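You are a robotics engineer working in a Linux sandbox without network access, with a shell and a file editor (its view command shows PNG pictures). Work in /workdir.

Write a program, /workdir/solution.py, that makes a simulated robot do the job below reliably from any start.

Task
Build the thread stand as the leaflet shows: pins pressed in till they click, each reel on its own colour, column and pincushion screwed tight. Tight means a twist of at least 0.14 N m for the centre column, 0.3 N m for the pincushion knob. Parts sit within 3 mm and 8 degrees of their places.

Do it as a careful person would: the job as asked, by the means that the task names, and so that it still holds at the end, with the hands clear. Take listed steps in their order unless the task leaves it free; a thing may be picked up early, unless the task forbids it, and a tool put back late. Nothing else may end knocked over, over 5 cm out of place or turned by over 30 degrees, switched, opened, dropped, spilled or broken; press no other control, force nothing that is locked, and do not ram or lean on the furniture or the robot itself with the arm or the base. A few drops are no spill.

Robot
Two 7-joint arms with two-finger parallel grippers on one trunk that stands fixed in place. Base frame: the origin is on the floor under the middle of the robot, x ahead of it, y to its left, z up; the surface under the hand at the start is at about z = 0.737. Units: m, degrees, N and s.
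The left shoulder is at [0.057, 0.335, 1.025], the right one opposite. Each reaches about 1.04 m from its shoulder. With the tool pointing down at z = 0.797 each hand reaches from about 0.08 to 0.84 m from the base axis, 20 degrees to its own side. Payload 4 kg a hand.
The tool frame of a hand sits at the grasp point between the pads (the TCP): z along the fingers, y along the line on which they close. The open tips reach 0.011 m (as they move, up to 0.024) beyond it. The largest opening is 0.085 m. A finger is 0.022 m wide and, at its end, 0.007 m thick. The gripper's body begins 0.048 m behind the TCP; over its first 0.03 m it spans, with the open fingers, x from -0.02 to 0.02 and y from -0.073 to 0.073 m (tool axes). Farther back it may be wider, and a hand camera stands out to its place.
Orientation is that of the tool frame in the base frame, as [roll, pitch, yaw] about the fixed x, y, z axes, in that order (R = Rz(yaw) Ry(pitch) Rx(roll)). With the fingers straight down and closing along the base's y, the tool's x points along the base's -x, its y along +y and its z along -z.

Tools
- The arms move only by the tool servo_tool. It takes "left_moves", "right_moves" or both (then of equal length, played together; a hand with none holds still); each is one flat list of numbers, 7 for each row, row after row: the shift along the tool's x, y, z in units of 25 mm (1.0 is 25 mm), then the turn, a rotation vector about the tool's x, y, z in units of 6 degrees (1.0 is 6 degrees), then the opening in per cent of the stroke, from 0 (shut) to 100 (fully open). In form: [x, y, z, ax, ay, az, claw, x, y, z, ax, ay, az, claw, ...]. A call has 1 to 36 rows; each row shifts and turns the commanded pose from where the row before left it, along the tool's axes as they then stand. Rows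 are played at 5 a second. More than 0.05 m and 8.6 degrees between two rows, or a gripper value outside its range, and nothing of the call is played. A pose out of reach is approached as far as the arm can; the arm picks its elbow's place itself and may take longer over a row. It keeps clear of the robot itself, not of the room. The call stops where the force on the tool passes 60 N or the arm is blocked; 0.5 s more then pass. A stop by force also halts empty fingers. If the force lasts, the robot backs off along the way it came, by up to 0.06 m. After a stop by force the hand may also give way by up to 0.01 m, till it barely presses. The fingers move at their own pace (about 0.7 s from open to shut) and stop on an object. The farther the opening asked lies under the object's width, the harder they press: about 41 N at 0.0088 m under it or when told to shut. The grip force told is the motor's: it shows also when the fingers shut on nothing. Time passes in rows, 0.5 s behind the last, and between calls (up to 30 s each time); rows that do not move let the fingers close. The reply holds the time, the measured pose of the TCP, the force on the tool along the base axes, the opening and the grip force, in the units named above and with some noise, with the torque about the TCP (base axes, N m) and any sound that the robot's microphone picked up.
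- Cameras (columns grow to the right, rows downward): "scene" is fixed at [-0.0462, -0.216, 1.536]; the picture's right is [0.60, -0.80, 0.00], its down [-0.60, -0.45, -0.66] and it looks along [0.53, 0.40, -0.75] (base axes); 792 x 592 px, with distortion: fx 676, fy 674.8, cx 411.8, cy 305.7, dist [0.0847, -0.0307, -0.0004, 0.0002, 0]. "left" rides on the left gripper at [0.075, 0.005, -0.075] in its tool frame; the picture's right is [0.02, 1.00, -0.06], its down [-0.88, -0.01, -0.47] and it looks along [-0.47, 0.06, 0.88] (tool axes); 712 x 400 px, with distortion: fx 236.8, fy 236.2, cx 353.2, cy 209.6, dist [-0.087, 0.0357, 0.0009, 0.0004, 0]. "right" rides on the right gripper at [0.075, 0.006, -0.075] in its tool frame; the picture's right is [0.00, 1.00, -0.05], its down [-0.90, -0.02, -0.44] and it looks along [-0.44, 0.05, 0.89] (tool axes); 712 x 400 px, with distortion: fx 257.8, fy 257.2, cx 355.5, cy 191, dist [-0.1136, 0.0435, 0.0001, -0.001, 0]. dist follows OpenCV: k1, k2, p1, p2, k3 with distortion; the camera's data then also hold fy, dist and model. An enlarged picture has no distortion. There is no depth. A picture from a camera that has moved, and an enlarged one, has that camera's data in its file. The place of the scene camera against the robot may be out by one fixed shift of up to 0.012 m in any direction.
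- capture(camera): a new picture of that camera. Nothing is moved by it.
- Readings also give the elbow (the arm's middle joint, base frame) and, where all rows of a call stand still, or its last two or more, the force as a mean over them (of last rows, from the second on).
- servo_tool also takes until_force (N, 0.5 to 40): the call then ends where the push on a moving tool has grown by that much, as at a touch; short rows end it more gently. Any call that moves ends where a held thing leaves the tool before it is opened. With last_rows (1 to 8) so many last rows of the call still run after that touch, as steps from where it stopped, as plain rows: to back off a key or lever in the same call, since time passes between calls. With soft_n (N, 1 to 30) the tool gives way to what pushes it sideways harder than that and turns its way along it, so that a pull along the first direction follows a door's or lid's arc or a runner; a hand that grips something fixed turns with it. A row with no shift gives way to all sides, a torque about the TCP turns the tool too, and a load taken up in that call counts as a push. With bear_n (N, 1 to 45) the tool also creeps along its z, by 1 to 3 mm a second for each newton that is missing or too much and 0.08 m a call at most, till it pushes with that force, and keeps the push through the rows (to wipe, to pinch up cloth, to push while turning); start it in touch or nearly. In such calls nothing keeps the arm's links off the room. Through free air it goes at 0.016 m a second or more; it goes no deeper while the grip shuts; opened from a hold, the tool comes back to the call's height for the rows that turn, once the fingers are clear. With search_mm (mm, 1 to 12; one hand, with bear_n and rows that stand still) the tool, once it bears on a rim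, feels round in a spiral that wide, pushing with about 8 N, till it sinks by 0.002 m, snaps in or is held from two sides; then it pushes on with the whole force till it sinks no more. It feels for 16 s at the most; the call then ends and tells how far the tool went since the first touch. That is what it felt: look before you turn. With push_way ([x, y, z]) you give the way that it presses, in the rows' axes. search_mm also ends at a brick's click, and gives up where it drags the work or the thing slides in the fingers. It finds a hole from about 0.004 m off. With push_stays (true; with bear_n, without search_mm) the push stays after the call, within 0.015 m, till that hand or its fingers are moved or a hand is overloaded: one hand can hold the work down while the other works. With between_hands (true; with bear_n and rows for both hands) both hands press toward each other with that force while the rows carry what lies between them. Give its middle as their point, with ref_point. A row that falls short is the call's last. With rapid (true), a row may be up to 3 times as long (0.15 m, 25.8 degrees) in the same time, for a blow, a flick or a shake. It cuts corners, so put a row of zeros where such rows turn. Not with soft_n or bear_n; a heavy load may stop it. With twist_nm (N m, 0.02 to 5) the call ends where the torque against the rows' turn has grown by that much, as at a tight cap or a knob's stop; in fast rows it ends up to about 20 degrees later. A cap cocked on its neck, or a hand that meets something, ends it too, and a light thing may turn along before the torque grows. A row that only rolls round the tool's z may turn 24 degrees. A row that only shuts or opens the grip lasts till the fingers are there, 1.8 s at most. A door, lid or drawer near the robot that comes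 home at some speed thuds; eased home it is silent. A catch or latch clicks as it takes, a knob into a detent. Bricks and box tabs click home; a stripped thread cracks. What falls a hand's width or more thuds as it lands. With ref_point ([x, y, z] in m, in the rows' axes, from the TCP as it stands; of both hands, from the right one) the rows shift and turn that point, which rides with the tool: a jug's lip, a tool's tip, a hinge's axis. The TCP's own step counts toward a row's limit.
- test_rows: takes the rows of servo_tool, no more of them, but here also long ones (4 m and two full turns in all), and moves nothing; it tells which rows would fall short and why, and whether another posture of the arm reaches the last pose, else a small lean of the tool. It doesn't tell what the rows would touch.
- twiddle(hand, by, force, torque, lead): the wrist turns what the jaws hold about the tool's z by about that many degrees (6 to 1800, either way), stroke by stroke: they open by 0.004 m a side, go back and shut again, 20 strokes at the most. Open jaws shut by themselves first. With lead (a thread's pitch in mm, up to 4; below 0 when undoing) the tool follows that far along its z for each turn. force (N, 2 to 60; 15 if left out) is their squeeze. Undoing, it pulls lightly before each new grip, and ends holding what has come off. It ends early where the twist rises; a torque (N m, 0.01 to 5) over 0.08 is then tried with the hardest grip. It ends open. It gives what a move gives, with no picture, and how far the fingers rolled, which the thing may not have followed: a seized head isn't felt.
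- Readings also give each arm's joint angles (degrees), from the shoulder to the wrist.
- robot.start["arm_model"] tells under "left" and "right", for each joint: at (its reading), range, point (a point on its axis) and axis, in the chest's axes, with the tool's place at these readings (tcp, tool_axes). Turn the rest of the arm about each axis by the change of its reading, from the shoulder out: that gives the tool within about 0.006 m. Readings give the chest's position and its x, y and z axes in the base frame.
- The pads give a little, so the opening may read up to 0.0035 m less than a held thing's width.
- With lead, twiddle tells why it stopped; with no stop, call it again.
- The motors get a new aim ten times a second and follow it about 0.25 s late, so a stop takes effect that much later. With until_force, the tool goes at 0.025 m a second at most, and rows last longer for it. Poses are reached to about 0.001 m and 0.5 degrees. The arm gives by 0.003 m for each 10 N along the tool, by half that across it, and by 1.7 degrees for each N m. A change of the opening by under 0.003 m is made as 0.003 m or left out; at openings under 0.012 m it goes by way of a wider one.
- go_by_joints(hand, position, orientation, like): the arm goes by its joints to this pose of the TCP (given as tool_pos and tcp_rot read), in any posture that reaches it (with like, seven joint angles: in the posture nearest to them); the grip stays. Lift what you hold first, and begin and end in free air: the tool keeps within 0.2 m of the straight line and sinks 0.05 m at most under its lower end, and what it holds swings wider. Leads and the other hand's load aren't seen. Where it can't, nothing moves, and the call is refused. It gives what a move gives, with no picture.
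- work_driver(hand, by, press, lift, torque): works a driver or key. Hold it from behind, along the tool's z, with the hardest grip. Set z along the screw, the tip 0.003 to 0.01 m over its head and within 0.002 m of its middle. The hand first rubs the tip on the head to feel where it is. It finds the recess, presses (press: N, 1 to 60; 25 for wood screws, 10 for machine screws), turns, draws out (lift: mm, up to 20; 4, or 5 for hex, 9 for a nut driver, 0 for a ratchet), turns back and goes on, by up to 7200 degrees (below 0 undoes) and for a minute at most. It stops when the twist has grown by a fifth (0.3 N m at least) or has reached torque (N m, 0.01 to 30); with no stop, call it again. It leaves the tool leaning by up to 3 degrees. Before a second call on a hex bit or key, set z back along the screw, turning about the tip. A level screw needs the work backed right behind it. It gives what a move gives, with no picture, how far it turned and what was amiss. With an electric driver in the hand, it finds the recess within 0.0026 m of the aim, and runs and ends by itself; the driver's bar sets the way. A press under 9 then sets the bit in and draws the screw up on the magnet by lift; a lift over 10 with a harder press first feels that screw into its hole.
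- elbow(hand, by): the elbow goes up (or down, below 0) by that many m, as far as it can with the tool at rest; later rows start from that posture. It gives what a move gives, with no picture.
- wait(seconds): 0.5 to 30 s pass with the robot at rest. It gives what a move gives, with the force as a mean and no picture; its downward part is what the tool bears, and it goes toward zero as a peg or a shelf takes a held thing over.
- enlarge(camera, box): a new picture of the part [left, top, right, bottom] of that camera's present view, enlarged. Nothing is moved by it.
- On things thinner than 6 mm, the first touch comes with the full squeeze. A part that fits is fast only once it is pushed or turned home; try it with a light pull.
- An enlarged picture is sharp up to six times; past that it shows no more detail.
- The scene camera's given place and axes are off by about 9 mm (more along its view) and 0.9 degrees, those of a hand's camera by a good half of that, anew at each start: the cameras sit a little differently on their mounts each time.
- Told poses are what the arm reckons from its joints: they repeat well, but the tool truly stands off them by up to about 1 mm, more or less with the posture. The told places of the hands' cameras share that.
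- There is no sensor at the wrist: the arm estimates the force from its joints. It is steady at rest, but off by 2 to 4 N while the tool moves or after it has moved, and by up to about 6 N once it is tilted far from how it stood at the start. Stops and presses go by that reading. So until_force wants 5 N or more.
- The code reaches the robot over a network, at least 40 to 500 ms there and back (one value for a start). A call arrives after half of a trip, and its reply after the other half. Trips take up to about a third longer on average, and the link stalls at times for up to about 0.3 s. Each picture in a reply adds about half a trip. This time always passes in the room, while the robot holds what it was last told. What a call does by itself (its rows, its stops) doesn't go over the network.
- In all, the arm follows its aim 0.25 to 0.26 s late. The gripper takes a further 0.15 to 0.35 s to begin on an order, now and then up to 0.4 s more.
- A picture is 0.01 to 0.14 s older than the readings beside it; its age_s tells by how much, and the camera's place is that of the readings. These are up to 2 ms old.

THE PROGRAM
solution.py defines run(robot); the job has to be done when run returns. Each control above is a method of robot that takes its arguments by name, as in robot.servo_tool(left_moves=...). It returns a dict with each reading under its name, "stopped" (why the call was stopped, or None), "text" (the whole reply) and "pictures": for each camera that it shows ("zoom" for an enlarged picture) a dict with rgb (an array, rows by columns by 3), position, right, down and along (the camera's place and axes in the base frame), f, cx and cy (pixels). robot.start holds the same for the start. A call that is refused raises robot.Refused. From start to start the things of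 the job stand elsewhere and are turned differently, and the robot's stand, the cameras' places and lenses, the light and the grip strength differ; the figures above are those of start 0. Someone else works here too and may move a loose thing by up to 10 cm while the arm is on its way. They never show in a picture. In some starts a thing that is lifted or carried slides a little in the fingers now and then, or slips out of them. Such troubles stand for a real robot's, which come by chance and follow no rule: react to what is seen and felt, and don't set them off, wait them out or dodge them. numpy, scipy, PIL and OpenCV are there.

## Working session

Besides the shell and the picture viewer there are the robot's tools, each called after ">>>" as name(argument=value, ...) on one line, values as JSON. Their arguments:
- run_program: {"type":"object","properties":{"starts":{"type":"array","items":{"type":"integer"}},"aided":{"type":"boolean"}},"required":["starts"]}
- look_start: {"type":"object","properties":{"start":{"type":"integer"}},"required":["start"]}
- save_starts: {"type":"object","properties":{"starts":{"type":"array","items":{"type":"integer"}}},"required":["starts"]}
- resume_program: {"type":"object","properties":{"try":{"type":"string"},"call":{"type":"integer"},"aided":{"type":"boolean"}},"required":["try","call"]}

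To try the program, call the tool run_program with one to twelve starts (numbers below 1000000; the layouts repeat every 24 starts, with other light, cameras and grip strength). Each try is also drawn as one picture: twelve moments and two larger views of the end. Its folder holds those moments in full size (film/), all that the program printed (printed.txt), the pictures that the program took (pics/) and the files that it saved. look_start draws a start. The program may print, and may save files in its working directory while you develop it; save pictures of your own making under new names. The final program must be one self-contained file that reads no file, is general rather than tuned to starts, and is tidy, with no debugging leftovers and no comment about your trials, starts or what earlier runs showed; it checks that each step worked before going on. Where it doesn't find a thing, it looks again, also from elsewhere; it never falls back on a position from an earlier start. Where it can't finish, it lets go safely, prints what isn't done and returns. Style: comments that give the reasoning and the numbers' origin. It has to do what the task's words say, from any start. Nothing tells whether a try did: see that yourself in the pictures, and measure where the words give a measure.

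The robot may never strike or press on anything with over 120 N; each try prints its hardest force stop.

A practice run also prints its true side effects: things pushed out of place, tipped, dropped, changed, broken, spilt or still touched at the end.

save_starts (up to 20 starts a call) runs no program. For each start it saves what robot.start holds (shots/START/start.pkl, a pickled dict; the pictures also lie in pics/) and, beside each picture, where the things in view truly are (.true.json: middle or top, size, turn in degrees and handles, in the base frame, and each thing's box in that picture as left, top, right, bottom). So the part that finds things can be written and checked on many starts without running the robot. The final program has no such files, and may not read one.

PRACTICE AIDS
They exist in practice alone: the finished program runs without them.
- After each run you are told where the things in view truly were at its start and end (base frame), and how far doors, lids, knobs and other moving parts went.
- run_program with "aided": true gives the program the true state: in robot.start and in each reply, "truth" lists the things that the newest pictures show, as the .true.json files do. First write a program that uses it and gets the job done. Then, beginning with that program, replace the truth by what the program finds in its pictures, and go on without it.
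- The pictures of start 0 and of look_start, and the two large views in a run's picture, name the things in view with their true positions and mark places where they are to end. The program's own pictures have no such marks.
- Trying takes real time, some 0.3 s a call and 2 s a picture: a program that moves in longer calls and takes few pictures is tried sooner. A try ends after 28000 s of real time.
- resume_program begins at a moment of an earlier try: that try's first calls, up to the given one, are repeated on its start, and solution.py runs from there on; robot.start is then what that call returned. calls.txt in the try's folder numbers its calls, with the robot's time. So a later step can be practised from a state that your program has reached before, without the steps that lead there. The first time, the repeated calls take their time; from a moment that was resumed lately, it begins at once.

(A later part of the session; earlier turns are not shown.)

```bash
cd /workdir && cat src/d_view.py src/e_parts.py
```

```text
# ---------------------------------------------------------------- pictures

def camera_axes(picture):
    return Rotation.from_matrix(np.stack([picture[k] for k in ("right", "down", "along")], 1)).as_matrix()


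def sample(image, pixels):
    """The image at these (column, row) places, a 2-D array of them; 0 outside."""
    return cv2.remap(image, np.ascontiguousarray(pixels, np.float32), None, cv2.INTER_LINEAR)


def table_grid(z, step):
    """Points at height z over all that the arms can reach of the table."""
    x, y = np.meshgrid(np.arange(0.1, 0.92, step), np.arange(-0.8, 0.9, step), indexing="ij")
    return np.stack([x, y, np.full_like(x, z)], -1)


class View:
    """An enlarged picture of a hand's camera, which is a plain pinhole picture."""

    def __init__(self, arm, picture):
        self.arm, self.tcp, self.tool, self.gap = arm, arm.position, arm.axes, arm.gap
        self.rgb = np.ascontiguousarray(picture["rgb"], np.uint8)
        self.smooth = cv2.GaussianBlur(np.float32(self.rgb), (0, 0), 0.8)
        self.f = picture["f"]
        self.centre = np.array([picture["cx"], picture["cy"]]) - 0.5    # counted from pixel middles
        self.told_eye, self.told_axes = np.array(picture["position"]), camera_axes(picture)
        self.correct()

    def pose(self, error):
        """The camera's place and axes if its mount is off by `error` (mm and degrees)."""
        return (self.told_eye + self.told_axes @ error[:3] * MM,
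                self.told_axes @ Rotation.from_rotvec(error[3:], degrees=True).as_matrix())

    def correct(self):
        """Takes on the arm's calibration and marks the pixels that the fingers leave free."""
        self.eye, self.axes = self.pose(self.arm.mount_error)
        self.fields = {}
        self.free = np.pad(np.ones(np.subtract(self.rgb.shape[:2], 8), np.uint8), 4)
        for box in corners(finger_boxes(self.gap)):
            hull = cv2.convexHull(self.project(self.tcp + box @ self.tool.T).astype(np.int32))
            cv2.fillConvexPoly(self.free, hull, 0)

    def project(self, points):
        rays = (points - self.eye) @ self.axes
        return rays[..., :2] / np.maximum(rays[..., 2:], 1e-3) * self.f + self.centre

    def shows(self, points):
        return sample(self.free, self.project(points)[None])[0] > 0

    def pixel_size(self, point):
        return float((point - self.eye) @ self.axes[:, 2] / self.f)

    def plan(self, grid):
        """The picture laid out on a grid of points, and which of them it shows."""
        pixels = self.project(grid)
        return sample(self.rgb, pixels), sample(self.free, pixels)

    def edge_field(self, width):
        """Which way the edges run, as cosine and sine of twice their angle, and where it is free.

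        An edge counts by how it stands out from its surroundings: the faint one of a grey
        bobbin on the grey mat counts in full, the table's grain hardly.
        """
        if width not in self.fields:
            image = cv2.GaussianBlur(np.float32(self.rgb), (0, 0), 0.7 * width) * width
            dx, dy = cv2.Sobel(image, -1, 1, 0) / 8, cv2.Sobel(image, -1, 0, 1) / 8
            xx, yy, xy = (cv2.GaussianBlur(p.sum(2), (0, 0), width) for p in (dx * dx, dy * dy, dx * dy))
            grain = cv2.medianBlur(np.uint8(np.minimum(8 * np.sqrt(xx + yy), 255)), 51) / 8
            strength = np.float32(self.free / (xx + yy + 3 + 2 * grain ** 2))
            self.fields[width] = np.dstack([(yy - xx) * strength, -2 * xy * strength, self.free])
        return self.fields[width]

    def edge_offsets(self, points, across, reach):
        """How far `across` from each point the likeliest edge lies, and whether there is one."""
        if len(points) == 0:
            return np.zeros(0), np.zeros(0, bool)
        pitch = self.pixel_size(points.mean(0)) / 2
        ticks = pitch * np.arange(-int(reach / pitch) - 2, int(reach / pitch) + 3)
        lines = sample(self.smooth, self.project(points[:, None] + across[:, None] * ticks[:, None]))
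        slope = np.linalg.norm(lines[:, 2:] - lines[:, :-2], axis=2)
        before, peak, after, ticks = slope[:, :-2], slope[:, 1:-1], slope[:, 2:], ticks[2:-2]
        merit = peak * ((peak > before) & (peak >= after)) * np.exp(-(ticks / reach) ** 2)
        best = np.arange(len(points)), merit.argmax(1)
        summit = 0.5 * (before - after)[best] / np.minimum((before - 2 * peak + after)[best], -1e-6)
        return ticks[best[1]] + summit * pitch, (merit[best] > 2) & self.shows(points)


def common_marks(views, z):
    """Marks (wood grain, holes, corners) found in two views: both views' numbers and rays."""
    grid = table_grid(z, MM)
    plans = []
    for view in views:
        # Laid out on the table, all views show a mark the same way up and the same size.
        rgb, shown = view.plan(grid)
        grey = cv2.cvtColor(rgb, cv2.COLOR_RGB2GRAY).astype(np.float32)
        grey -= cv2.GaussianBlur(grey, (0, 0), 15)
        grey /= np.sqrt(cv2.GaussianBlur(grey ** 2, (0, 0), 15)) + 4
        shown &= np.linalg.norm(grid - view.eye, axis=-1) < 1.6 * (view.eye[2] - z)
        plans.append((np.uint8(np.clip(128 + 50 * grey, 0, 255)), cv2.erode(shown, np.ones((41, 41)))))
    pairs, rays = [], []
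    for i, j in itertools.combinations(range(len(views)), 2):
        (first, first_shown), (second, second_shown) = plans[i], plans[j]
        here = cv2.goodFeaturesToTrack(first, 60, 0.02, 10, mask=first_shown & second_shown, blockSize=7)
        if here is None:
            continue
        there, found, _ = cv2.calcOpticalFlowPyrLK(first, second, here, None, winSize=(15, 15), maxLevel=2)
        back = cv2.calcOpticalFlowPyrLK(second, first, there, None, winSize=(15, 15), maxLevel=2)[0]
        sure = (found[:, 0] > 0) & (np.linalg.norm(back - here, axis=2)[:, 0] < 0.3)
        for a, b in zip(here[sure, 0], there[sure, 0]):
            patches = cv2.getRectSubPix(first, (15, 15), a), cv2.getRectSubPix(second, (15, 15), b)
            if cv2.matchTemplate(*patches, cv2.TM_CCOEFF_NORMED)[0, 0] > 0.88:
                pairs.append((i, j))
                rays.append([unit(grid[0, 0] + np.r_[cell[::-1], 0] * MM - view.eye) @ view.axes
                             for view, cell in ((views[i], a), (views[j], b))])
    return np.array(pairs), np.array(rays)


def calibrate(arm, views, z):
    """Finds the error of the camera's mount: with the right one, the two rays to a mark meet.

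    Returns the marks' places.
    """
    pairs, rays = common_marks(views, z)
    if len(pairs) < 40:
        raise Failure(f"the {arm.side} camera sees too little to be calibrated")

    def meeting(error):
        eyes, axes = (np.array(x)[pairs] for x in zip(*(view.pose(error) for view in views)))
        a, b = np.einsum("nkij,nkj->kni", axes, rays)
        across, between = np.cross(a, b), eyes[:, 1] - eyes[:, 0]
        depth = (np.cross(between, b) * across).sum(1) / (across ** 2).sum(1)
        return (between * unit(across)).sum(1) / MM, eyes[:, 0] + a * depth[:, None]

    error = arm.mount_error
    for slack in (8.0, 3.0, 1.0, 0.3):
        error = least_squares(lambda e: meeting(e)[0], error, loss="cauchy", f_scale=slack).x
    miss, marks = meeting(error)
    if np.median(abs(miss)) > 1.0:
        raise Failure(f"the {arm.side} camera's pictures do not agree with each other")
    arm.mount_error = error
    for view in views:
        view.correct()
    return marks[abs(miss) < 0.6]


# ---------------------------------------------------------------- the parts and their outlines

COLOURS = ("red", "orange", "yellow", "green", "blue", "purple")    # the rings, anticlockwise
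HOLES = 64 * heading(60 * np.arange(6))[:, :2]
CHANCE = 0.1        # support that an outline may find where there is nothing
PEGS = 37 * heading(72 * np.arange(5))[:, :2]


class Shape:
    """A kind of part, in mm as measured from close pictures. A set differs by one common scale.

    drums: cylinders (radius, bottom, top[, x, y]); marks: circles (radius, height[, x, y]);
    dome: a flattened ball (radius, bottom, top);
    period: the turn after which it looks the same, if its turn shows at all;
    tips, waist: over its foot, where the finger tips end and where the pads bear;
    mouth: how far over its seat it first meets the hole, pin or stud;
    rest: how far over its seat it stops at most, once it has found the way on;
    sure: the support from which an outline is taken for this part.
    """

    def __init__(self, name, drums, marks=(), dome=None, period=0, reversible=False,
                 tips=0, waist=0, mouth=0, rest=3, sure=0.4):
        self.name, self.period, self.sure, self.reversible = name, period, sure, reversible
        self.tips, self.waist, self.mouth, self.rest = tips * MM, waist * MM, mouth * MM, rest * MM
        self.drums = np.array([(*drum, 0, 0)[:5] for drum in drums]) * MM
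        self.marks = np.array([(*mark, 0, 0)[:4] for mark in marks]).reshape(-1, 4) * MM
        self.radius, self.height = self.drums[:, 0].max(), max([*self.drums[:, 2], *self.marks[:, 1]])
        # Rows of `rims`: a point, the way outward there, and -1 on a bottom rim, 1 on a top rim.
        circles = [(r, z, x, y, end) for r, *ends, x, y in self.drums for z, end in zip(ends, (-1, 1))]
        self.rims = np.array([[*([x, y, z] + r * out), *out, end]
                              for r, z, x, y, end in circles + [(*mark, 0) for mark in self.marks]
                              for out in spokes(np.sqrt(r / MM) * 7)])
        skin = [np.zeros(3)]
        for r, bottom, top, x, y in self.drums:
            skin += [[x, y, z] + r * spokes(6 + r / MM) for z in [*np.arange(top, bottom, -0.007), bottom]]
            skin += [[x, y, top] + inner * spokes(6 + inner / MM) for inner in np.arange(0, r, 0.008)]
        self.dome = None
        if dome:
            r, bottom, top = np.array(dome) * MM
            self.dome = UP * (top + bottom) / 2, np.array([r, r, (top - bottom) / 2])
            skin += [self.dome[0] + self.dome[1] * unit(spokes(20) + slope * UP) for slope in (0, 0.5, 1.2, 4)]
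        self.skin = np.vstack(skin)


DISC = Shape("disc", [(90, 3, 20.8)])
BASE = Shape("base", [(90, 3, 20.8), (3.7, 24, 35.2)],
             [(r, 24, *hole) for hole in HOLES for r in (10.86, 21)], period=60)
COLUMN = Shape("column", [(12.8, 0.9, 13), (12.6, 22, 70), (12.8, 78.8, 84.7), (3.6, 85, 122.7)],
               tips=60, waist=64, mouth=12, rest=7.5, sure=0.42)
PIN = Shape("pin", [(3.0, 1.1, 61)], [(1.95, 0), (1.95, 62)],
            tips=35, waist=45, mouth=12, rest=7.5, sure=0.3, reversible=True)
REEL = Shape("reel", [(15, 0.5, 2.5), (14.3, 2.7, 41), (15, 41, 43.5)], [(3.7, 0), (3.7, 44)],
             tips=20, waist=31, mouth=50, sure=0.55, reversible=True)
TIER = Shape("tier", [(49.8, 1, 7.6), (16.9, 8, 27.8), *[(2.5, 8, 22, *peg) for peg in PEGS]], [(4.55, 27.9)],
             period=72, tips=15, waist=22, mouth=39, sure=0.35)
BOBBIN = Shape("bobbin", [(10.45, 0.4, 0.8), (9.8, 0.8, 10.5), (10.3, 10.9, 11.3)], [(3.17, 0), (3.17, 11.35)],
               tips=2.2, waist=8, mouth=14.5, sure=0.42, reversible=True)
CUSHION = Shape("pincushion", [(21.9, 0.8, 13.3), (13, 17, 33)], [(21.2, 14.3), (6.3, 38.9)], dome=(22.3, 9, 39.1),
                tips=4, waist=12, mouth=11, rest=12, sure=0.5)


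def laden_tier(count):
    """The tier and that many bobbins as one shape: they show its turn far better than its thin pegs."""
    bobbins = [BOBBIN.drums / MM + [0, 8, 8, *peg] for peg in PEGS[:count]]
    return Shape("tier", np.vstack([TIER.drums / MM, *bobbins]), period=TIER.period, sure=TIER.sure)


class Part:
    """A shape at a place: `foot` is the middle of its underside, axes[:, 2] its axis."""

    def __init__(self, shape, foot, scale, axes=np.eye(3), colour=None):
        self.shape, self.foot, self.scale, self.axes = shape, np.array(foot, float), scale, axes
        self.colour, self.name = colour, f"{colour or ''} {shape.name}".strip()
        self.radius, self.height = shape.radius * scale, shape.height * scale
        self.axis, self.turn = axes[:, 2], bearing(axes[:, 0])
        self.middle = self.foot + self.axis * self.height / 2
        self.tilt = np.degrees(np.arccos(np.clip(self.axis[2], -1, 1)))
        self.sure = shape.sure if self.tilt < 30 else max(0.85 * shape.sure, 0.36)

    @property
    def width(self):
        """Its width where the pads bear."""
        return 2 * self.scale * max(r for r, _, top, *_ in self.shape.drums if top > self.shape.waist)

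    @property
    def skin(self):
        return self.place(self.shape.skin)

    def place(self, local):
        return self.foot + self.scale * np.asarray(local) @ self.axes.T

    def local(self, points):
        return (points - self.foot) @ self.axes / self.scale

    def moved(self, shift=0.0, turn=(0, 0, 0), grow=0.0):
        """The part shifted, and turned about its foot by a rotation vector in radians."""
        axes = Rotation.from_rotvec(turn).as_matrix() @ self.axes
        return Part(self.shape, self.foot + shift, self.scale * (1 + grow), axes, self.colour)

    def carried(self, origin, axes, new_origin, new_axes):
        """The part after riding along with a frame."""
        turn = new_axes @ axes.T
        return Part(self.shape, new_origin + turn @ (self.foot - origin), self.scale, turn @ self.axes, self.colour)

    def reversed(self):
        """The same body, with its other end taken for the foot."""
        return Part(self.shape, 2 * self.middle - self.foot, self.scale, self.axes * [1, -1, -1], self.colour)

    def matches(self, other):
        """Whether the two are the same shape in much the same pose."""
        return (self.shape is other.shape and apart(self.middle, other.middle) < 0.004
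                and abs(self.axis @ other.axis) > 0.98)

    def overlaps(self, other):
        """Whether the other part's core runs through this one."""
        core = self.local(other.place(np.outer([0.3, 0.5, 0.7], UP) * other.shape.height))[:, None]
        drums = self.shape.drums
        beside = np.linalg.norm(core[..., :2] - drums[:, 3:], axis=-1) - drums[:, 0]
        beyond = np.maximum(drums[:, 1] - core[..., 2], core[..., 2] - drums[:, 2])
        return ((beside < 0.7 * other.radius) & (beyond < 0.5 * min(other.radius, other.height / 2))).any()

    def hides(self, points, eye):
        """Which of the points lie behind this part, seen from the eye."""
        drums = self.shape.drums
        start = self.local(points)[:, None]
        way = self.local(eye) - start + 1e-9
        aside = start[..., :2] - drums[:, 3:]
        ends = np.sort([(drums[:, k] - start[..., 2]) / way[..., 2] for k in (1, 2)], axis=0)
        nearest = -(aside * way[..., :2]).sum(-1) / (way[..., :2] ** 2).sum(-1)
        nearest = np.clip(nearest, np.maximum(ends[0], 0), ends[1])
        passes = np.linalg.norm(aside + nearest[..., None] * way[..., :2], axis=-1)
        hidden = ((ends[1] > 1e-3) & (passes < drums[:, 0] - 0.1 * MM)).any(1)
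        if self.shape.dome:
            centre, radii = self.shape.dome
            start, way = (start[:, 0] - centre) / radii, unit(way[:, 0] / radii)
            hidden |= np.linalg.norm(start - way * np.minimum((start * way).sum(1), 0)[:, None], axis=1) < 0.99
        return hidden

    def outline(self, eye, others=()):
        """Points on the edges that the eye sees, and the edges' directions there."""
        rims, seen_from = self.shape.rims, self.local(eye)
        # A rim is outline where only one of the two faces that meet in it is turned to the eye.
        sight = seen_from - rims[:, :3]
        rims = rims[(sight * rims[:, 3:6]).sum(1) * sight[:, 2] * rims[:, 6] <= 0]
        points, ways = [rims[:, :3]], [rims[:, [4, 3, 5]] * [-1, 1, 0]]
        for r, bottom, top, x, y in self.shape.drums:
            away = apart(seen_from, (x, y))
            if away > r:
                # A flank gets the more points, the less it is foreshortened.
                count = int((top - bottom) / 0.0025 * away / np.linalg.norm(seen_from - top * UP))
                heights = np.linspace(bottom, top, count + 2)[1:-1, None] * UP
                for side in (-1, 1):
                    out = heading(bearing(seen_from[:2] - (x, y)) + side * np.degrees(np.arccos(r / away)))
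                    points.append([x, y, 0] + r * out + heights)
                    ways.append(np.tile(UP, (count, 1)))
        if self.shape.dome:     # stretched to a unit ball, it shows a circle
            centre, radii = self.shape.dome
            sight = (seen_from - centre) / radii
            ring = Rotation.align_vectors([sight], [UP])[0].apply(spokes(32))
            points.append(centre + radii * (sight / (sight @ sight) + ring * np.sqrt(abs(1 - 1 / (sight @ sight)))))
            ways.append(unit(radii * np.cross(sight, ring)))
        points, ways = self.place(np.vstack(points)), np.vstack(ways) @ self.axes.T
        seen = ~np.any([part.hides(points, eye) for part in (self, *others)], axis=0)
        return points[seen], ways[seen]


def support(part, views, shifts=np.zeros((1, 3)), blur=MM, others=()):
    """How well the views show the part's outline after each of the shifts: 0 by chance, 1 at best."""
    total, weight = np.zeros((2, len(shifts)))
    for view in views:
        points, ways = part.outline(view.eye, others)
        if len(points) == 0:
            continue
        along = view.project(points + 1e-4 * ways) - view.project(points)
        angle = 2 * np.arctan2(along[:, 1], along[:, 0])
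        field = view.edge_field(max(1, round(blur / view.pixel_size(part.middle))))
        found = sample(field, view.project(points + shifts[:, None]))
        total += (found[..., 0] @ np.cos(angle) + found[..., 1] @ np.sin(angle)) / len(points)
        weight += found[..., 2].mean(1)
    return total / np.maximum(weight, min(2.5, 0.4 * len(views)))


def run_ons(part):
    """Shifts at which support counts against a fallen part: a board's edge may look like it, but runs on."""
    if not 30 < part.tilt < 150:
        return []
    along, across = part.axis, unit(np.cross(part.axis, UP))
    if part.height < 2 * part.radius:
        along, across = across, along
    length = max(part.height, 2 * part.radius)
    return [way * length * along + side * MM * across for way in (-1, 1) for side in (-0.7, 0, 0.7)]


def score(part, views, others=()):
    """The support for a fitted part. Much blur would wash a pin's faint edges out."""
    if not views:
        return 0.0
    shifts = np.array([np.zeros(3), *run_ons(part)])
    here, *beyond = support(part, views, shifts, min(0.5 * MM, part.radius / 12), others)
    return here - max([CHANCE, *beyond]) + CHANCE


def nudge(part, views, shifts, others=()):
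    """The part after that shift which gives it the most support."""
    return part.moved(shifts[support(part, views, shifts, min(MM, part.radius / 6), others).argmax()])


def fit(part, views, reach, free, others=(), frame=np.eye(3)):
    """The part moved so that its outline lies on the views' edges, which are within `reach`.

    `free` tells how far it may well be off: by three shifts (mm) and three turns (degrees)
    in the axes of `frame`, and in size (per cent).
    """
    spread = np.array(free) * ([MM] * 3 + [np.pi / 180] * 3 + [0.01])
    state, fitted = np.zeros(7), part
    for window in reach * np.array([1, 1, 0.7, 0.5, 0.35, 0.25, 0.15, 0, 0]):
        rows, misses, noises = [], [], []
        for view in views:
            points, ways = fitted.outline(view.eye, others)
            across = unit(np.cross(ways, points - view.eye))
            near = max(window, 2.5 * view.pixel_size(fitted.middle), 0.6 * MM)
            miss, found = view.edge_offsets(points, across, near)
            lever = points - fitted.foot
            rows.append(np.c_[across @ frame, np.cross(lever, across) @ frame, (lever * across).sum(1)][found])
            misses.append(miss[found])
            noises.append(np.full(found.sum(), near / 4))
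        rows, misses, noises = np.vstack(rows) * spread, np.hstack(misses), np.hstack(noises)
        step = np.zeros(7)
        for _ in range(4):      # least squares with Cauchy weights against stray edges
            weights = 1 / (noises ** 2 + (misses - rows @ step) ** 2)
            step = np.linalg.solve(rows.T * weights @ rows + np.eye(7), rows.T * weights @ misses - state)
        state += step
        change = state * spread
        fitted = part.moved(frame @ change[:3], frame @ change[3:6], change[6])
    return fitted


def scan(poses, views, grid, least):
    """Tries each pose, given over the origin, at each point of the grid. Returns the hits, best first."""
    tile, step = 20, apart(grid[0, 0], grid[0, 1])
    scores = np.zeros((len(poses), *grid.shape[:2]), np.float32)
    for i, j in itertools.product(*(range(0, n, tile) for n in grid.shape[:2])):
        # Within a tile the part is seen from much the same side, so one outline serves.
        cells = grid[i:i + tile, j:j + tile]
        centre = cells.mean((0, 1))
        near = nearest_views(views, centre + poses[0].middle)
        for k, pose in enumerate(poses if near else []):
            found = support(pose.moved(centre), near, cells.reshape(-1, 3) - centre, step / 2.5)
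            scores[k, i:i + tile, j:j + tile] = found.reshape(cells.shape[:2])
    to_cells = np.array([grid[1, 0] - grid[0, 0], grid[0, 1] - grid[0, 0]])[:, :2] / step ** 2
    for pose, found in zip(poses, scores):
        beyond = [ndimage.shift(found, to_cells @ shift[:2], order=1) for shift in run_ons(pose)]
        found -= np.max(beyond, axis=0, initial=CHANCE) - CHANCE
    best = scores.max(0)
    peaks = np.argwhere((best == ndimage.maximum_filter(best, 5)) & (best > least))
    peaks = sorted(peaks, key=lambda peak: -best[tuple(peak)])
    return [poses[scores[:, i, j].argmax()].moved(grid[i, j]) for i, j in peaks]


def nearest_views(views, point):
    """The nearest views that show the point or its surroundings."""
    around = point + 0.02 * heading(np.arange(0, 360, 90))
    showing = [view for view in views if view.shows(around).any()]
    return sorted(showing, key=lambda view: np.linalg.norm(view.eye - point))[:8]


def settle(part, views, reach, free, others=(), frame=np.eye(3)):
    """Fits a roughly placed part, its turn included. Returns it with its score."""
    if not views:
        return part, 0.0
    part = fit(part, views, reach, free, others, frame)
    if part.shape.period:
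        half = part.shape.period // 2
        turns = [part.moved(turn=part.axis * np.radians(angle)) for angle in range(-half, half, 3)]
        part = max(turns, key=lambda turned: support(turned, views, others=others)[0])
        part = fit(part, views, reach, free, others, frame)
    return part, score(part, views, others)
```

```bash
cd /workdir && cat src/f_mat.py src/g_bench.py
```

```text
# ---------------------------------------------------------------- the mat

def warmth(rgb):
    """Red over blue as a logarithm: near 0 on the grey mat, over 0.5 on wood, in light or shade."""
    rgb = np.float32(rgb) + 4
    return np.log(rgb[..., 0] / rgb[..., 2])


class Mat:
    """The grey mat on its board: the frame of the work place, and what is fixed on it."""

    STEP = 0.003
    THICK = 0.009
    MARGIN = 0.010      # bare board round the grey

    def __init__(self, views, z):
        grid = table_grid(z, self.STEP)
        ahead = (abs(grid[..., 0] - 0.47) < 0.1) & (abs(grid[..., 1] - 0.08) < 0.3)
        greys, seen = 0, 0
        for arm in {view.arm for view in views}:    # each camera has its own colour cast
            plans = [view.plan(grid) for view in views if view.arm is arm]
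            warm = np.array([cv2.blur(warmth(rgb), (3, 3)) for rgb, _ in plans])
            shown = np.array([mask > 0 for _, mask in plans])
            greys = greys + (shown & (warm < np.percentile(warm[shown & ahead], 20) + 0.27)).sum(0)
            seen = seen + shown.sum(0)
        # Opening cuts the bridges that grey parts on the edge make to the room's floor.
        wide = cv2.morphologyEx(np.uint8(greys > seen / 2), cv2.MORPH_OPEN, np.ones((11, 11), np.uint8))
        patches = cv2.connectedComponents(wide, connectivity=4)[1]
        sizes = np.bincount(patches[ahead & (wide > 0)], minlength=2)
        if sizes.max() * self.STEP ** 2 < 0.015:
            raise Failure("the mat is not to be seen")
        contours = cv2.findContours(np.uint8(patches == sizes.argmax()), cv2.RETR_EXTERNAL, cv2.CHAIN_APPROX_NONE)[0]
        border = grid[contours[0][:, 0, 1], contours[0][:, 0, 0]]
        middle, size, turn = cv2.minAreaRect(np.float32(border[:, :2]))

        def misfit(rectangle):
            self.middle, self.half, self.turn = at_height(rectangle, z), rectangle[2:4], rectangle[4]
            self.axes = Rotation.from_euler("z", self.turn, degrees=True).as_matrix()
            return self.outside(border) + self.STEP / 2

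        misfit(least_squares(misfit, [*middle, *np.sort(size) / 2, wrap(turn, 90)], loss="cauchy", f_scale=0.003).x)
        # What hides the mat from every side stands on it.
        self.covered = grid[(self.outside(grid) < -0.006) & (seen >= 2) & (greys == 0)]

    def point(self, back, left, up=0.0):
        return self.middle + np.stack(np.broadcast_arrays(back, left, up), -1) @ self.axes.T

    def outside(self, points):
        """How far the points lie outside the grey."""
        return (abs(((points - self.middle) @ self.axes)[..., :2]) - self.half).max(-1)

    def ground(self, step):
        """A grid of points on the mat and on the table round it, short of the leaflet."""
        deep, long = self.half
        grid = self.point(np.arange(-deep - 0.06, deep + 0.03, step)[:, None], np.arange(-long - 0.17, long + 0.17, step))
        grid[self.outside(grid) > self.MARGIN + 0.003, 2] -= self.THICK
        return grid

    def surroundings(self):
        """Points to keep away from: the leaflet, which leans back behind the mat, and the wall on the left."""
        deep, long = self.half
        up = np.arange(0, 0.6, 0.025)[:, None]
        leaflet = self.point(deep + 0.03 + 0.35 * up[:13], np.arange(-0.38, 0.38, 0.025), up[:13])
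        wall = self.point(np.arange(-0.4, 0.5, 0.025), long + 0.18, up)
        return np.vstack([leaflet.reshape(-1, 3), wall.reshape(-1, 3)])


# ---------------------------------------------------------------- the bench: what is where

RING_HUES = np.array([5, 25, 46, 120, 225, 276])
RACK = 0.018        # height of the rack that the pins come in
KIT = {TIER: 1, CUSHION: 1, COLUMN: 1, REEL: 6, BOBBIN: 5, PIN: 6}     # big ones first: they explain more edges


def hue(points, views, screens):
    """The hue of a surface, from those of its points that the views show."""
    seen = [np.zeros((1, 3))]
    for view in views:
        free = view.shows(points) & ~np.any([part.hides(points, view.eye) for part in screens], axis=0)
        seen.append(sample(view.smooth, view.project(points)[None])[0][free])
    return float(cv2.cvtColor(np.float32([[np.median(np.vstack(seen), 0)]]), cv2.COLOR_RGB2HSV)[0, 0, 0])


def tilted_poses(shape, scale, tilt):
    """The part tilted in every direction. It lies with its middle, or leans with its low edge, on the origin."""
    span = 1 if tilt == 0 else 180 if tilt == 90 and shape.reversible else 360
    poses = []
    for way in np.arange(0, span, 8 if shape.height > 0.05 else 20):
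        pose = Part(shape, np.zeros(3), scale).moved(turn=heading(way + 90) * np.radians(tilt))
        lowest = min(pose.skin, key=lambda point: point[2])
        poses.append(pose.moved(-(lowest if tilt % 90 else at_height(pose.middle, lowest[2]))))
    return poses


def leans(shape):
    """The tilts at which a part may lean on something, 7 mm apart at its far end; the flattest first."""
    step = np.degrees(0.007 / max(shape.height, 2 * shape.radius))
    slopes = np.arange(step, 85, step)[:10]
    return slopes if shape.height < 2 * shape.radius else 90 - slopes


class Bench:
    """Knows where everything stands, and moves the hands about without touching it."""

    def __init__(self, robot):
        self.arms = [Arm(robot, "left"), Arm(robot, "right")]
        self.mat = self.base = self.hues = None
        self.loose, self.built = [], []
        self.phantoms = []      # parts that a close look has shown not to be there
        self.fixtures = np.zeros((0, 3))

    def first_look(self):
        """Finds the mat from high up, calibrates the cameras over it and takes stock."""
        z, views = 0.747, []        # the told height of the table, and the mat on it
        for yaw, pitch in ((-155, 15), (-90, -15)):
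            for arm in self.arms:
                arm.move(np.array([0.44, 0.31 * arm.outward, z + 0.31]), yaw * arm.outward, pitch)
            views += [arm.look(arm.position + 0.3 * arm.axes[:, 2], 0.3) for arm in self.arms]
        self.mat = Mat(views, z)
        views = self.survey()
        for arm in 2 * self.arms:   # more marks match the second time
            calibrate(arm, [view for view in views if view.arm is arm], z)
        self.find_base(views)
        self.mat = Mat(views, self.base.foot[2])
        self.find_loose(views)
        # What covers the mat and is no part is the pins' rack or the like.
        covered = self.mat.covered
        for part in [self.base, *self.loose]:
            if part.shape is not PIN:
                covered = covered[np.linalg.norm((covered - part.middle)[:, :2], axis=1) > part.radius + 0.01]
        self.fixtures = np.vstack([covered + height * UP for height in (RACK / 3, RACK)])

    def survey(self):
        """Each camera looks over its half of the mat from four sides, at various pitches."""
        views = []
        for arm in self.arms:
            self.make_way(arm)
            lefts = [0.40, 0.24, 0.08]
            for yaw, back, pitches in ((-180, -0.05, (10, 0, 15)), (-90, 0, (-10, 15, 0)),
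                                       (0, 0.02, (0, 15, -5)), (90, 0, (15, 0, -10))):
                for left, pitch in zip(lefts, pitches):
                    position = self.mat.point(back, left * arm.outward, 0.215)
                    ahead = bearing(position - arm.shoulder)
                    turn = ahead + np.clip(self.mat.turn + yaw * arm.outward - ahead, -150, 150)
                    if arm.reaches(position, turn, pitch):
                        self.travel(arm, position, turn, pitch, WIDEST)
                        views.append(arm.look(arm.position + arm.axes @ [0.03, 0, 0.21], 0.16))
                lefts.reverse()
        return views

    def look_round(self, arm):
        """Three views of the stand, from all round."""
        views = []
        for yaw in bearing(self.base.foot - arm.shoulder) + np.array([-110, 0, 110]):
            position = self.base.foot + 0.02 * heading(yaw) + 0.25 * UP
            while not arm.reaches(position, yaw):
                position += 0.1 * (self.park_place(arm) - position)
            self.travel(arm, position, yaw, opening=WIDEST)
            views.append(arm.look(self.base.foot + 0.06 * UP, 0.1))
        return views

    def find_base(self, views):
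        """Finds the big disc with six rings, and which ring is the red one."""
        sizes = [self.base.scale] if self.base else (0.94, 1.0)
        discs = [Part(DISC, [0, 0, z], size) for size in sizes for z in ([0] if self.base else (-0.007, 0.007))]
        free = (9, 9, 1, 0, 0, 3, 0) if self.base else (9, 9, 9, 0, 0, 3, 5)
        found = [settle(Part(BASE, disc.foot, disc.scale), nearest_views(views, disc.middle), 0.008, free)
                 for disc in scan(discs, views, self.mat.ground(0.006), 0.15)[:3]]
        if not found:
            raise Failure("the base is not to be seen")
        base = max(found, key=lambda hit: hit[1])[0]
        hues = [hue(base.place(([*hole, 24] + 18 * spokes(24)) * MM), views, [base, *self.built_on(base)])
                for hole in HOLES]
        red = min(range(6), key=lambda k: abs(wrap(np.roll(hues, -k) - RING_HUES)).sum())
        base = base.moved(turn=UP * np.radians(60 * red))
        log("base", base, base.turn, score(base, nearest_views(views, base.middle), self.built_on(base)), list(np.roll(hues, -red)))
        if score(base, nearest_views(views, base.middle), self.built_on(base)) < 0.3:
            raise Failure("the base is not to be seen")
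        if self.hues is None:
            self.hues = np.roll(hues, -red)
        self.base, self.built = base, self.built_on(base)
        if tier := self.fitted(TIER):
            self.remeasure(tier, nearest_views(views, tier.middle))

    def built_on(self, base):
        """What has been built so far, were the base to stand there."""
        return [part.carried(self.base.foot, self.base.axes, base.foot, base.axes) for part in self.built]

    def fitted(self, shape):
        return next((part for part in self.built if part.shape is shape), None)

    def remeasure(self, bearer, views, *newcomer):
        """Brings the place and turn of the base or the tier up to date, with all that is on it."""
        body, others = bearer, [*self.near(bearer), *newcomer]
        if bearer.shape is TIER:
            bobbins = [part for part in self.built + list(newcomer)
                       if part.shape is BOBBIN and part.foot[2] < bearer.middle[2]]
            body = Part(laden_tier(len(bobbins)), bearer.foot, bearer.scale, bearer.axes)
            others = [part for part in others if part not in bobbins]
        found, merit = settle(nudge(body, views, square(0.015), others), views, 0.002, (3, 3, 0, 0, 0, 3, 0), others)
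        log("  sight", found.foot - bearer.foot, wrap(found.turn - self.base.turn), merit)
        if merit < bearer.shape.sure:
            raise Failure(f"the {bearer.name} is not where it was")
        self.base, *self.built = [part.carried(bearer.foot, bearer.axes, found.foot, found.axes)
                                  if part.foot[2] >= bearer.foot[2] else part for part in [self.base, *self.built]]

    def find_loose(self, views, begun=None):
        """Finds the parts that are still to go on: where they were, else upright, on their side or leaning."""
        before, self.loose = self.loose, [begun] if begun else []
        for part in before:
            self.collect(part.shape, [part], views)
        for shape, tilt in [*itertools.product(KIT, [0]), *itertools.product(KIT, [90]),
                            *((shape, tilt) for shape in KIT for tilt in leans(shape))]:
            if self.missing(shape):
                ground = self.ground(np.clip(shape.radius / 6, 0.002, 0.005))
                hits = scan(tilted_poses(shape, self.base.scale, tilt), views, ground, 0.6 * shape.sure)
                self.collect(shape, hits, views)
        reels = [part for part in self.loose if part.shape is REEL]
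        thread = np.vstack([14.5 * spokes(16) + z * UP for z in (14, 22, 30)]) * MM
        hues = np.array([hue(reel.place(thread), views, [self.base, *self.built, *self.loose]) for reel in reels])
        for k, colour in zip(*linear_sum_assignment(wrap(hues[:, None] - self.hues) ** 2)):
            self.replace(reels[k], Part(REEL, reels[k].foot, reels[k].scale, reels[k].axes, COLOURS[colour]))

    def missing(self, shape):
        held = [arm.load for arm in self.arms if arm.load]
        return KIT[shape] - sum(part.shape is shape for part in self.built + self.loose + held)

    def ground(self, step):
        """A grid of points on all that a part may rest on: table, mat, rack, base and tier."""
        grid = self.mat.ground(step)
        grid[KDTree(self.fixtures).query(grid + RACK * UP)[0] < 0.003, 2] += RACK
        for part, height in ((self.base, 24), (self.fitted(TIER), 8)):
            if part:
                on_it = np.linalg.norm((grid - part.foot)[..., :2], axis=-1) < part.radius
                grid[on_it, 2] = part.place(height * MM * UP)[2]
        return grid

    def collect(self, shape, hits, views):
        """Fits the hits and adds the likeliest to the stock, as many as are missing."""
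        known = [self.base, *self.built, *self.loose]
        rings = self.base.place(np.c_[HOLES, np.zeros(6)] * MM)     # a ring looks much like a bobbin from above
        hits = [hit for hit in hits if not any(part.overlaps(hit) for part in known)
                and (hit.tilt > 30 or min(apart(hit.middle, ring) for ring in rings) > 0.008)]
        found = [settle(hit, nearest_views(views, hit.middle), 0.003, (3, 3, 3, 3, 3, 3, 0), self.near(hit))
                 for hit in hits[:self.missing(shape) + 12]]
        for part, merit in sorted(found, key=lambda hit: -hit[1]):
            log("collect", part, merit)
            if (self.missing(shape) and merit > part.sure and not any(other.overlaps(part) for other in self.loose)
                    and not any(part.matches(phantom) for phantom in self.phantoms)):
                self.loose.append(part)

    def replace(self, old, new):
        self.loose = [part for part in self.loose if part is not old] + ([new] if new else [])

    def near(self, part, but=None):
        """The other parts that may hide this one or be in the hand's way."""
        return [other for other in [self.base, *self.built, *self.loose]
                if other not in (part, but) and apart(other.middle, part.middle) < 0.12 + other.radius]

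    def obstacles(self, but=None):
        parts = [part for part in [self.base, *self.built, *self.loose] if part not in (None, but)]
        return np.vstack([self.fixtures, *(part.skin for part in parts)])

    def travel(self, arm, position, yaw, pitch=0.0, opening=None):
        """Goes up, across and down to the pose, no higher than is needed to clear everything."""
        if not arm.load:
            arm.untangle()
        before, after = arm.attitude()[:2], np.array([arm.unwound(yaw, position), pitch])
        boxes = [*finger_boxes(arm.gap), *finger_boxes(opening or arm.gap), *BODY_BOXES]
        if arm.load:
            boxes.append([arm.load.skin.min(0), arm.load.skin.max(0)])
        obstacles, z = self.obstacles(), max(arm.aim[2], position[2])
        # A loose part may have been moved into the way, so longer moves pass over the tallest.
        tallest = max([0.01, *(part.height for part in self.loose if apart(arm.aim, position) > 0.01)])
        for t in np.linspace(0, 1, 3 + int(apart(arm.aim, position) / 0.02 + abs(after - before).max() / 12)):
            axes, at = tool_axes(*(before + t * (after - before))), arm.aim + t * (position - arm.aim)
            z = max(z, self.mat.middle[2] + tallest + 0.01 - (corners(np.array(boxes)) @ axes[2]).min())
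            close = obstacles[np.linalg.norm((obstacles - at)[:, :2], axis=1) < 0.15 + 0.3 * apart(axes[:, 2], UP)]
            while box_distance((close - at_height(at, z)) @ axes, boxes) < 0.015:
                z += 0.01
        if z > arm.aim[2] + MM:
            arm.move(at_height(arm.aim, z), stride=0.025)
        arm.opening = opening or arm.opening
        arm.move(at_height(position, z), yaw, pitch)
        if z > position[2] + MM:
            arm.move(position, stride=0.025)

    def park_place(self, arm):
        return np.array([0.44, arm.outward * max(0.335, 0.36 + arm.outward * self.mat.middle[1]),
                         self.mat.middle[2] + 0.28])

    def park(self, arm):
        if np.linalg.norm(arm.aim - self.park_place(arm)) > 0.02:
            self.travel(arm, self.park_place(arm), 0.0)

    def make_way(self, arm):
        self.park(self.other(arm))

    def other(self, arm):
        return self.arms[arm is self.arms[0]]

    def can_go(self, arm, position, yaw, pitch):
        """Whether the arm can work at that pose, and over it, while the other one is parked."""
        wrist = position - arm.hand * tool_axes(yaw, pitch)[:, 2]
        return (min(apart(at, self.park_place(self.other(arm))) for at in (position, wrist)) > 0.26
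                and all(arm.reaches(position + lift * UP, yaw, pitch) for lift in (0, 0.12)))
```

```bash
cd /workdir && sed -n 1,260p src/h_job.py
```

```text
# ---------------------------------------------------------------- the assembly

# `upright` is the hand's pitch at which the part, so gripped, stands upright.
Grip = namedtuple("Grip", "part width position yaw pitch upright arm cost", defaults=(None, 0))
PITCHES = (-42, 68)     # as far as the wrist bends and the camera clears the table
PLAY = 0.005        # between the open pads and the part, each side
LEAD = 0.00125      # both studs have an M8 thread
TIGHT = {COLUMN: 0.14, CUSHION: 0.3}    # N m, as the task asks

# The leaflet's order: each step is a shape and the number of its seat.
STEPS = [(COLUMN, 0), *[(PIN, k) for k in range(6)], *[(REEL, k) for k in range(6)],
         (TIER, 0), *[(BOBBIN, k) for k in range(5)], (CUSHION, 0)]


def room(obstacles, position, yaw, pitch, gap):
    """How far the hand stays from the obstacles at that pose."""
    close = obstacles[np.linalg.norm(obstacles - position, axis=1) < (0.4 if pitch else 0.2)]
    return box_distance((close - position) @ tool_axes(yaw, pitch), [*finger_boxes(gap), *BODY_BOXES])


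def slanted_position(part, yaw, pitch, lowest):
    """The TCP for slanted pads that bear on the part's waist, their low corner at height `lowest`."""
    waist = part.place(part.shape.waist * UP)
    rise, slant, side = waist[2] - lowest, np.radians(abs(pitch)), -np.sign(pitch)
    # The level line through the waist crosses the 22 mm wide pad between these two marks.
    ends = rise * np.tan(slant), max(-rise / np.tan(slant), rise * np.tan(slant) - 0.022 / np.cos(slant))
    corner = at_height(waist - side * heading(yaw) * np.mean(ends), lowest)
    return corner - tool_axes(yaw, pitch) @ [side * 0.011, 0, tip_reach(part.width)]


def ways_to_grip(part):
    """Yields each way of taking the part."""
    tips, width = part.place(part.shape.tips * UP), part.width
    if part.tilt < 10:
        for yaw in range(0, 360, 10):
            yield Grip(part, width, tips + tip_reach(width) * part.axis, yaw, 0, 0)
            for pitch in (-15, 15):     # for places too near the shoulder or too far from it
                yield Grip(part, width, slanted_position(part, yaw, pitch, tips[2]), yaw, pitch, pitch)
        return
    floor = part.skin[:, 2].min() + min(1.5 * MM, part.radius / 6)
    for end, side in itertools.product([part, part.reversed()][:1 + part.shape.reversible], (-1, 1)):
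        yaw, aligned = bearing(-side * end.axis), side * end.tilt
        if end.tilt < 50:
            yield Grip(end, width, end.place(end.shape.tips * UP) + tip_reach(width) * end.axis, yaw, aligned, 0)
        lowest = max(floor, end.place(end.shape.waist * UP)[2] - np.clip(end.shape.waist - end.shape.tips, 0, 0.008))
        for pitch in (-35, -25, -12, 12, 30, 50, 60):
            position = slanted_position(end, yaw, pitch, floor if abs(end.tilt - 90) < 10 else lowest)
            yield Grip(end, width, position, yaw, pitch, pitch - aligned)
    if abs(part.tilt - 90) < 15 and part.height < WIDEST - 2 * PLAY:    # by its ends, if it has rolled against something
        for side in (-90, 90):
            position = at_height(part.middle, floor + tip_reach(part.height))
            yield Grip(part, part.height, position, bearing(part.axis) + side, 0, 180)


def is_on(part, seat):
    """Whether the part is in the seat's hole or on its pin, if only part way."""
    return apart(part.foot, seat.foot) < 0.005 and part.foot[2] < seat.foot[2] + seat.shape.mouth + MM


class Job(Bench):
    """The leaflet's steps."""

    # ---- taking a part

    def best_grip(self, part, seat, keep=None):
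        """The roomiest way to take the part; rather one that serves for fitting it, and rather `keep`."""
        obstacles = [self.obstacles(but=part), self.mat.surroundings()]
        if part.skin[:, 2].min() < self.mat.middle[2] - 0.004 and not 10 <= part.tilt < 50:
            ground = self.mat.ground(0.004).reshape(-1, 3)
            obstacles.append(ground[abs(self.mat.outside(ground)) < Mat.MARGIN] - MM * UP)
        obstacles = np.vstack(obstacles)
        fitters, grips = self.fitters(seat), []
        for grip in ways_to_grip(part):
            pose = position, yaw, pitch = grip.position, grip.yaw, grip.pitch
            arms = [arm for arm in self.arms if self.can_go(arm, *pose)]
            free = room(obstacles, *pose, grip.width + 2 * PLAY) if arms else 0
            for arm in arms if free > -MM else []:
                # All drawbacks are weighed as so many mm of room.
                regrips = int(grip.upright != 0 or arm not in fitters) + 2 * (not PITCHES[0] < grip.upright < PITCHES[1])
                swing = abs(arm.unwound(yaw, position) - arm.unwound(seat_bearing(seat, self.base, arm), seat.foot))
                cost = (-min(free, 0.012) / MM + 7 * regrips + swing / 200 + abs(pitch) / 20
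                        + 6 * (PITCHES[0] < grip.upright < -20) + 2 * apart(position, arm.shoulder))
                if keep and arm is keep.arm and abs(wrap(yaw - keep.yaw)) < 8:
                    cost -= 2
                grips.append(grip._replace(arm=arm, cost=cost))
        return min(grips, key=lambda grip: grip.cost, default=None)

    def fitters(self, seat):
        """The arms that reach the seat with ease; else the nearer one."""
        place = at_height(seat.foot, self.base.foot[2] + 0.09)
        return ([arm for arm in self.arms if self.can_go(arm, place, bearing(place - arm.shoulder), 0)]
                or [min(self.arms, key=lambda arm: apart(arm.shoulder, place))])

    def inspect(self, part, grip):
        """Measures the part from three places over it. It may have been moved since it was last seen."""
        arm, axes, views = grip.arm, tool_axes(grip.yaw), []
        self.make_way(arm)
        obstacles = self.obstacles()
        for back, aside, up in ((0.06, 0.03, 0.06), (0.03, -0.04, 0.05), (0, 0, 0.03)):
            position = grip.position + axes @ [-back, aside, -up]
            while room(obstacles, position, grip.yaw, grip.pitch, 0.06) < 0.017:
                position += 0.005 * UP
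            self.travel(arm, position, grip.yaw, grip.pitch, 0.06)
            views.append(arm.look(part.middle, 0.018 + max(part.radius, 0.3 * part.height)))
        others = self.near(part)
        found, merit = settle(nudge(part, views, square(0.012), others), views, 0.0025, (3, 3, 3, 5, 5, 5, 0.3), others)
        if np.radians(found.tilt) * max(found.height, 2 * found.radius) < 1.3 * MM:     # no more than the fit's error
            found = fit(found.moved(turn=np.cross(found.axis, UP)), views, MM, (1, 1, 1, 0, 0, 1, 0), others)
        log("inspect", found, merit, found.foot - part.foot, [score(found, [v], others) for v in views])
        if merit < part.sure * (0.6 if part.tilt < 10 else 1):
            self.phantoms.append(part)
        if min(merit, 1.4 * score(found, views[-1:], others)) < part.sure:
            raise Failure(f"the {part.name} is not where it was")
        self.replace(part, found)
        return found

    def take(self, seat):
        """Picks up a part for the seat, so that it can be fitted. Returns the arm that has it."""
        for _ in range(6):
            parts = [part for part in self.loose if part.shape is seat.shape and part.colour == seat.colour]
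            parts = [part for part in parts if is_on(part, seat)] or parts
            if not parts:
                raise Failure(f"no {seat.name} is to be seen")
            choices = [(part, grip) for part in parts if (grip := self.best_grip(part, seat))]
            if choices:     # one that has fallen on the base is in the way, so it comes first
                part, grip = min(choices, key=lambda choice: (apart(choice[0].middle, self.base.foot) > self.base.radius,
                                                              choice[1].cost))
                part = self.inspect(part, grip)
            if not choices or not (grip := self.best_grip(part, seat, keep=grip)):
                raise Failure(f"no hand can get at the {seat.name}")
            arm = grip.arm
            self.grasp(part, grip)
            if is_on(part, seat):       # it may be fast already, and would lift the whole stand
                return arm
            arm.move(arm.aim + 0.03 * UP, stride=0.008)
            if grip.upright != 0 or arm not in self.fitters(seat):
                self.set_aside(arm, seat)
            elif self.measure_load(arm) and part.shape is not PIN:      # a pin would hardly stay standing
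                arm.go(arm.aim + (part.skin[:, 2].min() - arm.held.skin[:, 2].min()) * UP, stride=0.002, until_force=6)
                self.loose.append(part)
                self.let_go(arm)
            else:
                return arm
        raise Failure(f"the {seat.name} could not be gripped well")

    def grasp(self, part, grip):
        arm, opening = grip.arm, grip.width + 2 * PLAY
        log("pick", arm.side, grip.cost, grip.yaw, grip.pitch, grip.upright)
        self.make_way(arm)
        self.travel(arm, at_height(grip.position, part.skin[:, 2].max() + 0.045), grip.yaw, grip.pitch, opening)
        arm.open_to(opening)
        if not arm.go(grip.position + 0.004 * UP, stride=0.005, until_force=8):
            raise Failure(f"the fingers met something on their way to the {part.name}")
        arm.go(grip.position, stride=0.002, until_force=7)
        arm.open_to(0)
        log("  gap", arm.gap - grip.width, (arm.position - grip.position), arm.stopped[:20])
        if not -3.5 * MM < arm.gap - grip.width < 2 * MM:
            arm.open_to(max(arm.gap + 2 * PLAY, opening))
            raise Failure(f"the fingers did not get the {part.name}")
        arm.hold(grip.part)
        if not arm.holds_by_ends:       # the pads centre the part between them and turn it parallel to themselves
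            waist = arm.load.place(part.shape.waist * UP)
            squared = Rotation.align_vectors([arm.load.axis * [1, 0, 1]], [arm.load.axis])[0].as_matrix()
            arm.load = arm.load.carried(waist, np.eye(3), waist * [1, 0, 1], squared)
        arm.gripped, self.phantoms = arm.load, []
        self.replace(part, None)

    def measure_load(self, arm):
        """Measures how the part sits in the fingers. True if it has slid or swung between the pads."""
        held = arm.gripped.carried(0, np.eye(3), arm.position, arm.axes)
        views = [arm.look(held.middle - 0.005 * UP, 0.018 + max(held.radius, 0.3 * held.height))]
        kept, kept_score = settle(held, views, 0.0015, (1, 1, 0, 0.1, 0.1, 2, 0), frame=arm.axes)
        # It may slide down till the pads hold only its top. Of poses that look alike, that is the likeliest.
        aside, down = np.mgrid[-4:5, -2:int(min(held.height, 0.035) / MM)].reshape(2, -1, 1) * MM
        shifts = aside * np.cross(arm.axes[:, 1], UP) - down * UP
        waist, angles = held.place(held.shape.waist * UP), np.radians(np.arange(-20, 21, 4))
        swung = [held.carried(waist, np.eye(3), waist, Rotation.from_rotvec(angle * arm.axes[:, 1]).as_matrix())
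                 for angle in angles]
        merits = np.array([support(part, views, shifts, min(MM, held.radius / 6)) for part in swung])
        merits -= 12 * abs(aside.T) + 2 * abs(down.T) + 0.5 * abs(angles[:, None])
        i, j = np.unravel_index(merits.argmax(), merits.shape)
        slid, slid_score = settle(swung[i].moved(shifts[j]), views, 0.0015, (0.1, 1, 2, 0.1, 0.3, 2, 0), frame=arm.axes)
        # One picture tells depth and tilt poorly, so they stay as gripped unless the part has clearly moved.
        moved = kept_score < slid_score - 0.13 or abs((kept.foot - held.foot) @ arm.axes[:, 0]) > 1.3 * MM
        log("  load" + " SLID" * int(moved), (kept.foot - held.foot) @ arm.axes, [kept_score, slid_score], (slid.foot - held.foot) @ arm.axes, np.degrees(np.cross(held.axis, slid.axis) @ arm.axes[:, 1]))
        if max(kept_score, slid_score) < 0.2 and held.shape is not PIN:     # a pin hardly shows against its rack
            raise Failure(f"the {held.name} sits askew in the fingers")
        arm.hold(slid if moved else kept)
        return moved

    def set_aside(self, arm, seat):
        """Puts the held part on a free spot of the mat, for a better grip or for the other hand."""
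        part = arm.held
        reach = part.radius if arm.can_stand_load else max(part.radius, part.height / 2)
        obstacles = np.vstack([self.obstacles(), self.mat.surroundings()])
        spots = self.mat.ground(0.03).reshape(-1, 3)
        takers, choices = self.fitters(seat), []
        for spot in spots[self.mat.outside(spots) < -0.025 - reach]:
            clear = np.linalg.norm((obstacles - spot)[:, :2], axis=1).min() - reach
            if clear > 0.015 and any(self.can_go(other, spot + 0.02 * UP, 0, 0) for other in takers):
                for yaw in range(0, 360, 30):
                    swing = abs(arm.unwound(yaw, spot) - arm.attitude()[0])
                    choices.append((apart(spot, part.foot) - 6 * min(clear, 0.05) + swing / 2000, spot, yaw))
        for _, spot, yaw in sorted(choices, key=lambda choice: choice[0]):
            pose = position, yaw, pitch = arm.resting_pose(spot, yaw)
            if self.can_go(arm, *pose) and room(obstacles, *pose, arm.gap + 0.02) > 0.012:
                log("aside", position, yaw, pitch)
                self.travel(arm, position + 0.03 * UP, yaw, pitch)
                with suppress(Failure):
                    self.measure_load(arm)
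                position, yaw, pitch = arm.resting_pose(spot, yaw)
                if arm.go(position + 0.012 * UP, yaw, pitch, stride=0.005, until_force=8):
                    arm.go(position, stride=0.002, until_force=6)
                self.loose.append(arm.held.moved((self.mat.middle[2] - arm.held.skin[:, 2].min()) * UP))
                return self.let_go(arm)
        raise Failure(f"there is no room to put the {part.name} down")

    def let_go(self, arm):
        """Opens a little, as there may be little room, and rises clear of the part."""
        part, arm.load = arm.held, None
        arm.open_to(max(part.width, arm.gap, 0.007) + 0.007)     # below 12 mm the jaws go by way of a wider opening
        arm.move(at_height(arm.aim, part.skin[:, 2].max() + 0.05), stride=0.015)

    # ---- fitting it

    def seat(self, shape, k):
        """The k-th part of that shape as it is to sit in the finished stand."""
        if shape is BOBBIN:
            tier = self.fitted(TIER)
            return Part(shape, tier.place(np.r_[PEGS[k], 8] * MM), self.base.scale)
        height = {COLUMN: 24, PIN: 24 - 12, REEL: 24, TIER: 24 + 85, CUSHION: 24 + 85 + 28}[shape]
        foot = self.base.place(np.r_[HOLES[k] if shape in (PIN, REEL) else (0, 0), height] * MM)
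        return Part(shape, foot, self.base.scale, self.base.axes, COLOURS[k] if shape is REEL else None)

    def sight_stand(self, arm, shape, *newcomer):
        """Measures, from where the hand is now, the base or the tier that bears the seats of that shape."""
        bearer = self.fitted(TIER) if shape in (BOBBIN, CUSHION) else self.base
        views = [arm.look(bearer.middle, bearer.radius)]
        self.remeasure(bearer, views, *newcomer)
        return views

    def seat_yaw(self, arm, seat):
        """The yaw with the most room at the seat. The tier must also have a peg in line with the red ring."""
        now, period = arm.attitude()[0], seat.shape.period
        yaws = now + seat.turn - arm.held.turn + np.arange(0, 360, period) if period else np.arange(0, 360, 5)
        obstacles = np.vstack([self.obstacles(), self.mat.surroundings()])
        obstacles = obstacles[(obstacles[:, 2] > seat.foot[2] + 0.003)
                              & (np.linalg.norm((obstacles - seat.foot)[:, :2], axis=1) > 0.006)]

        def cost(yaw):
            pose = arm.carry_pose(seat.foot, yaw)
            return (100 * (not self.can_go(arm, *pose)) - min(room(obstacles, *pose, seat.width + 0.008), 0.01) / MM
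                    + abs(wrap(yaw - seat_bearing(seat, self.base, arm))) / 30)

        return min(yaws, key=cost)

    def offer(self, arm, shape, k):
        """Brings the held part close over its seat. Returns the seat as measured."""
        seat, arm.heard = self.seat(shape, k), ""
        yaw, mouth = self.seat_yaw(arm, seat), shape.mouth * seat.scale * UP
```

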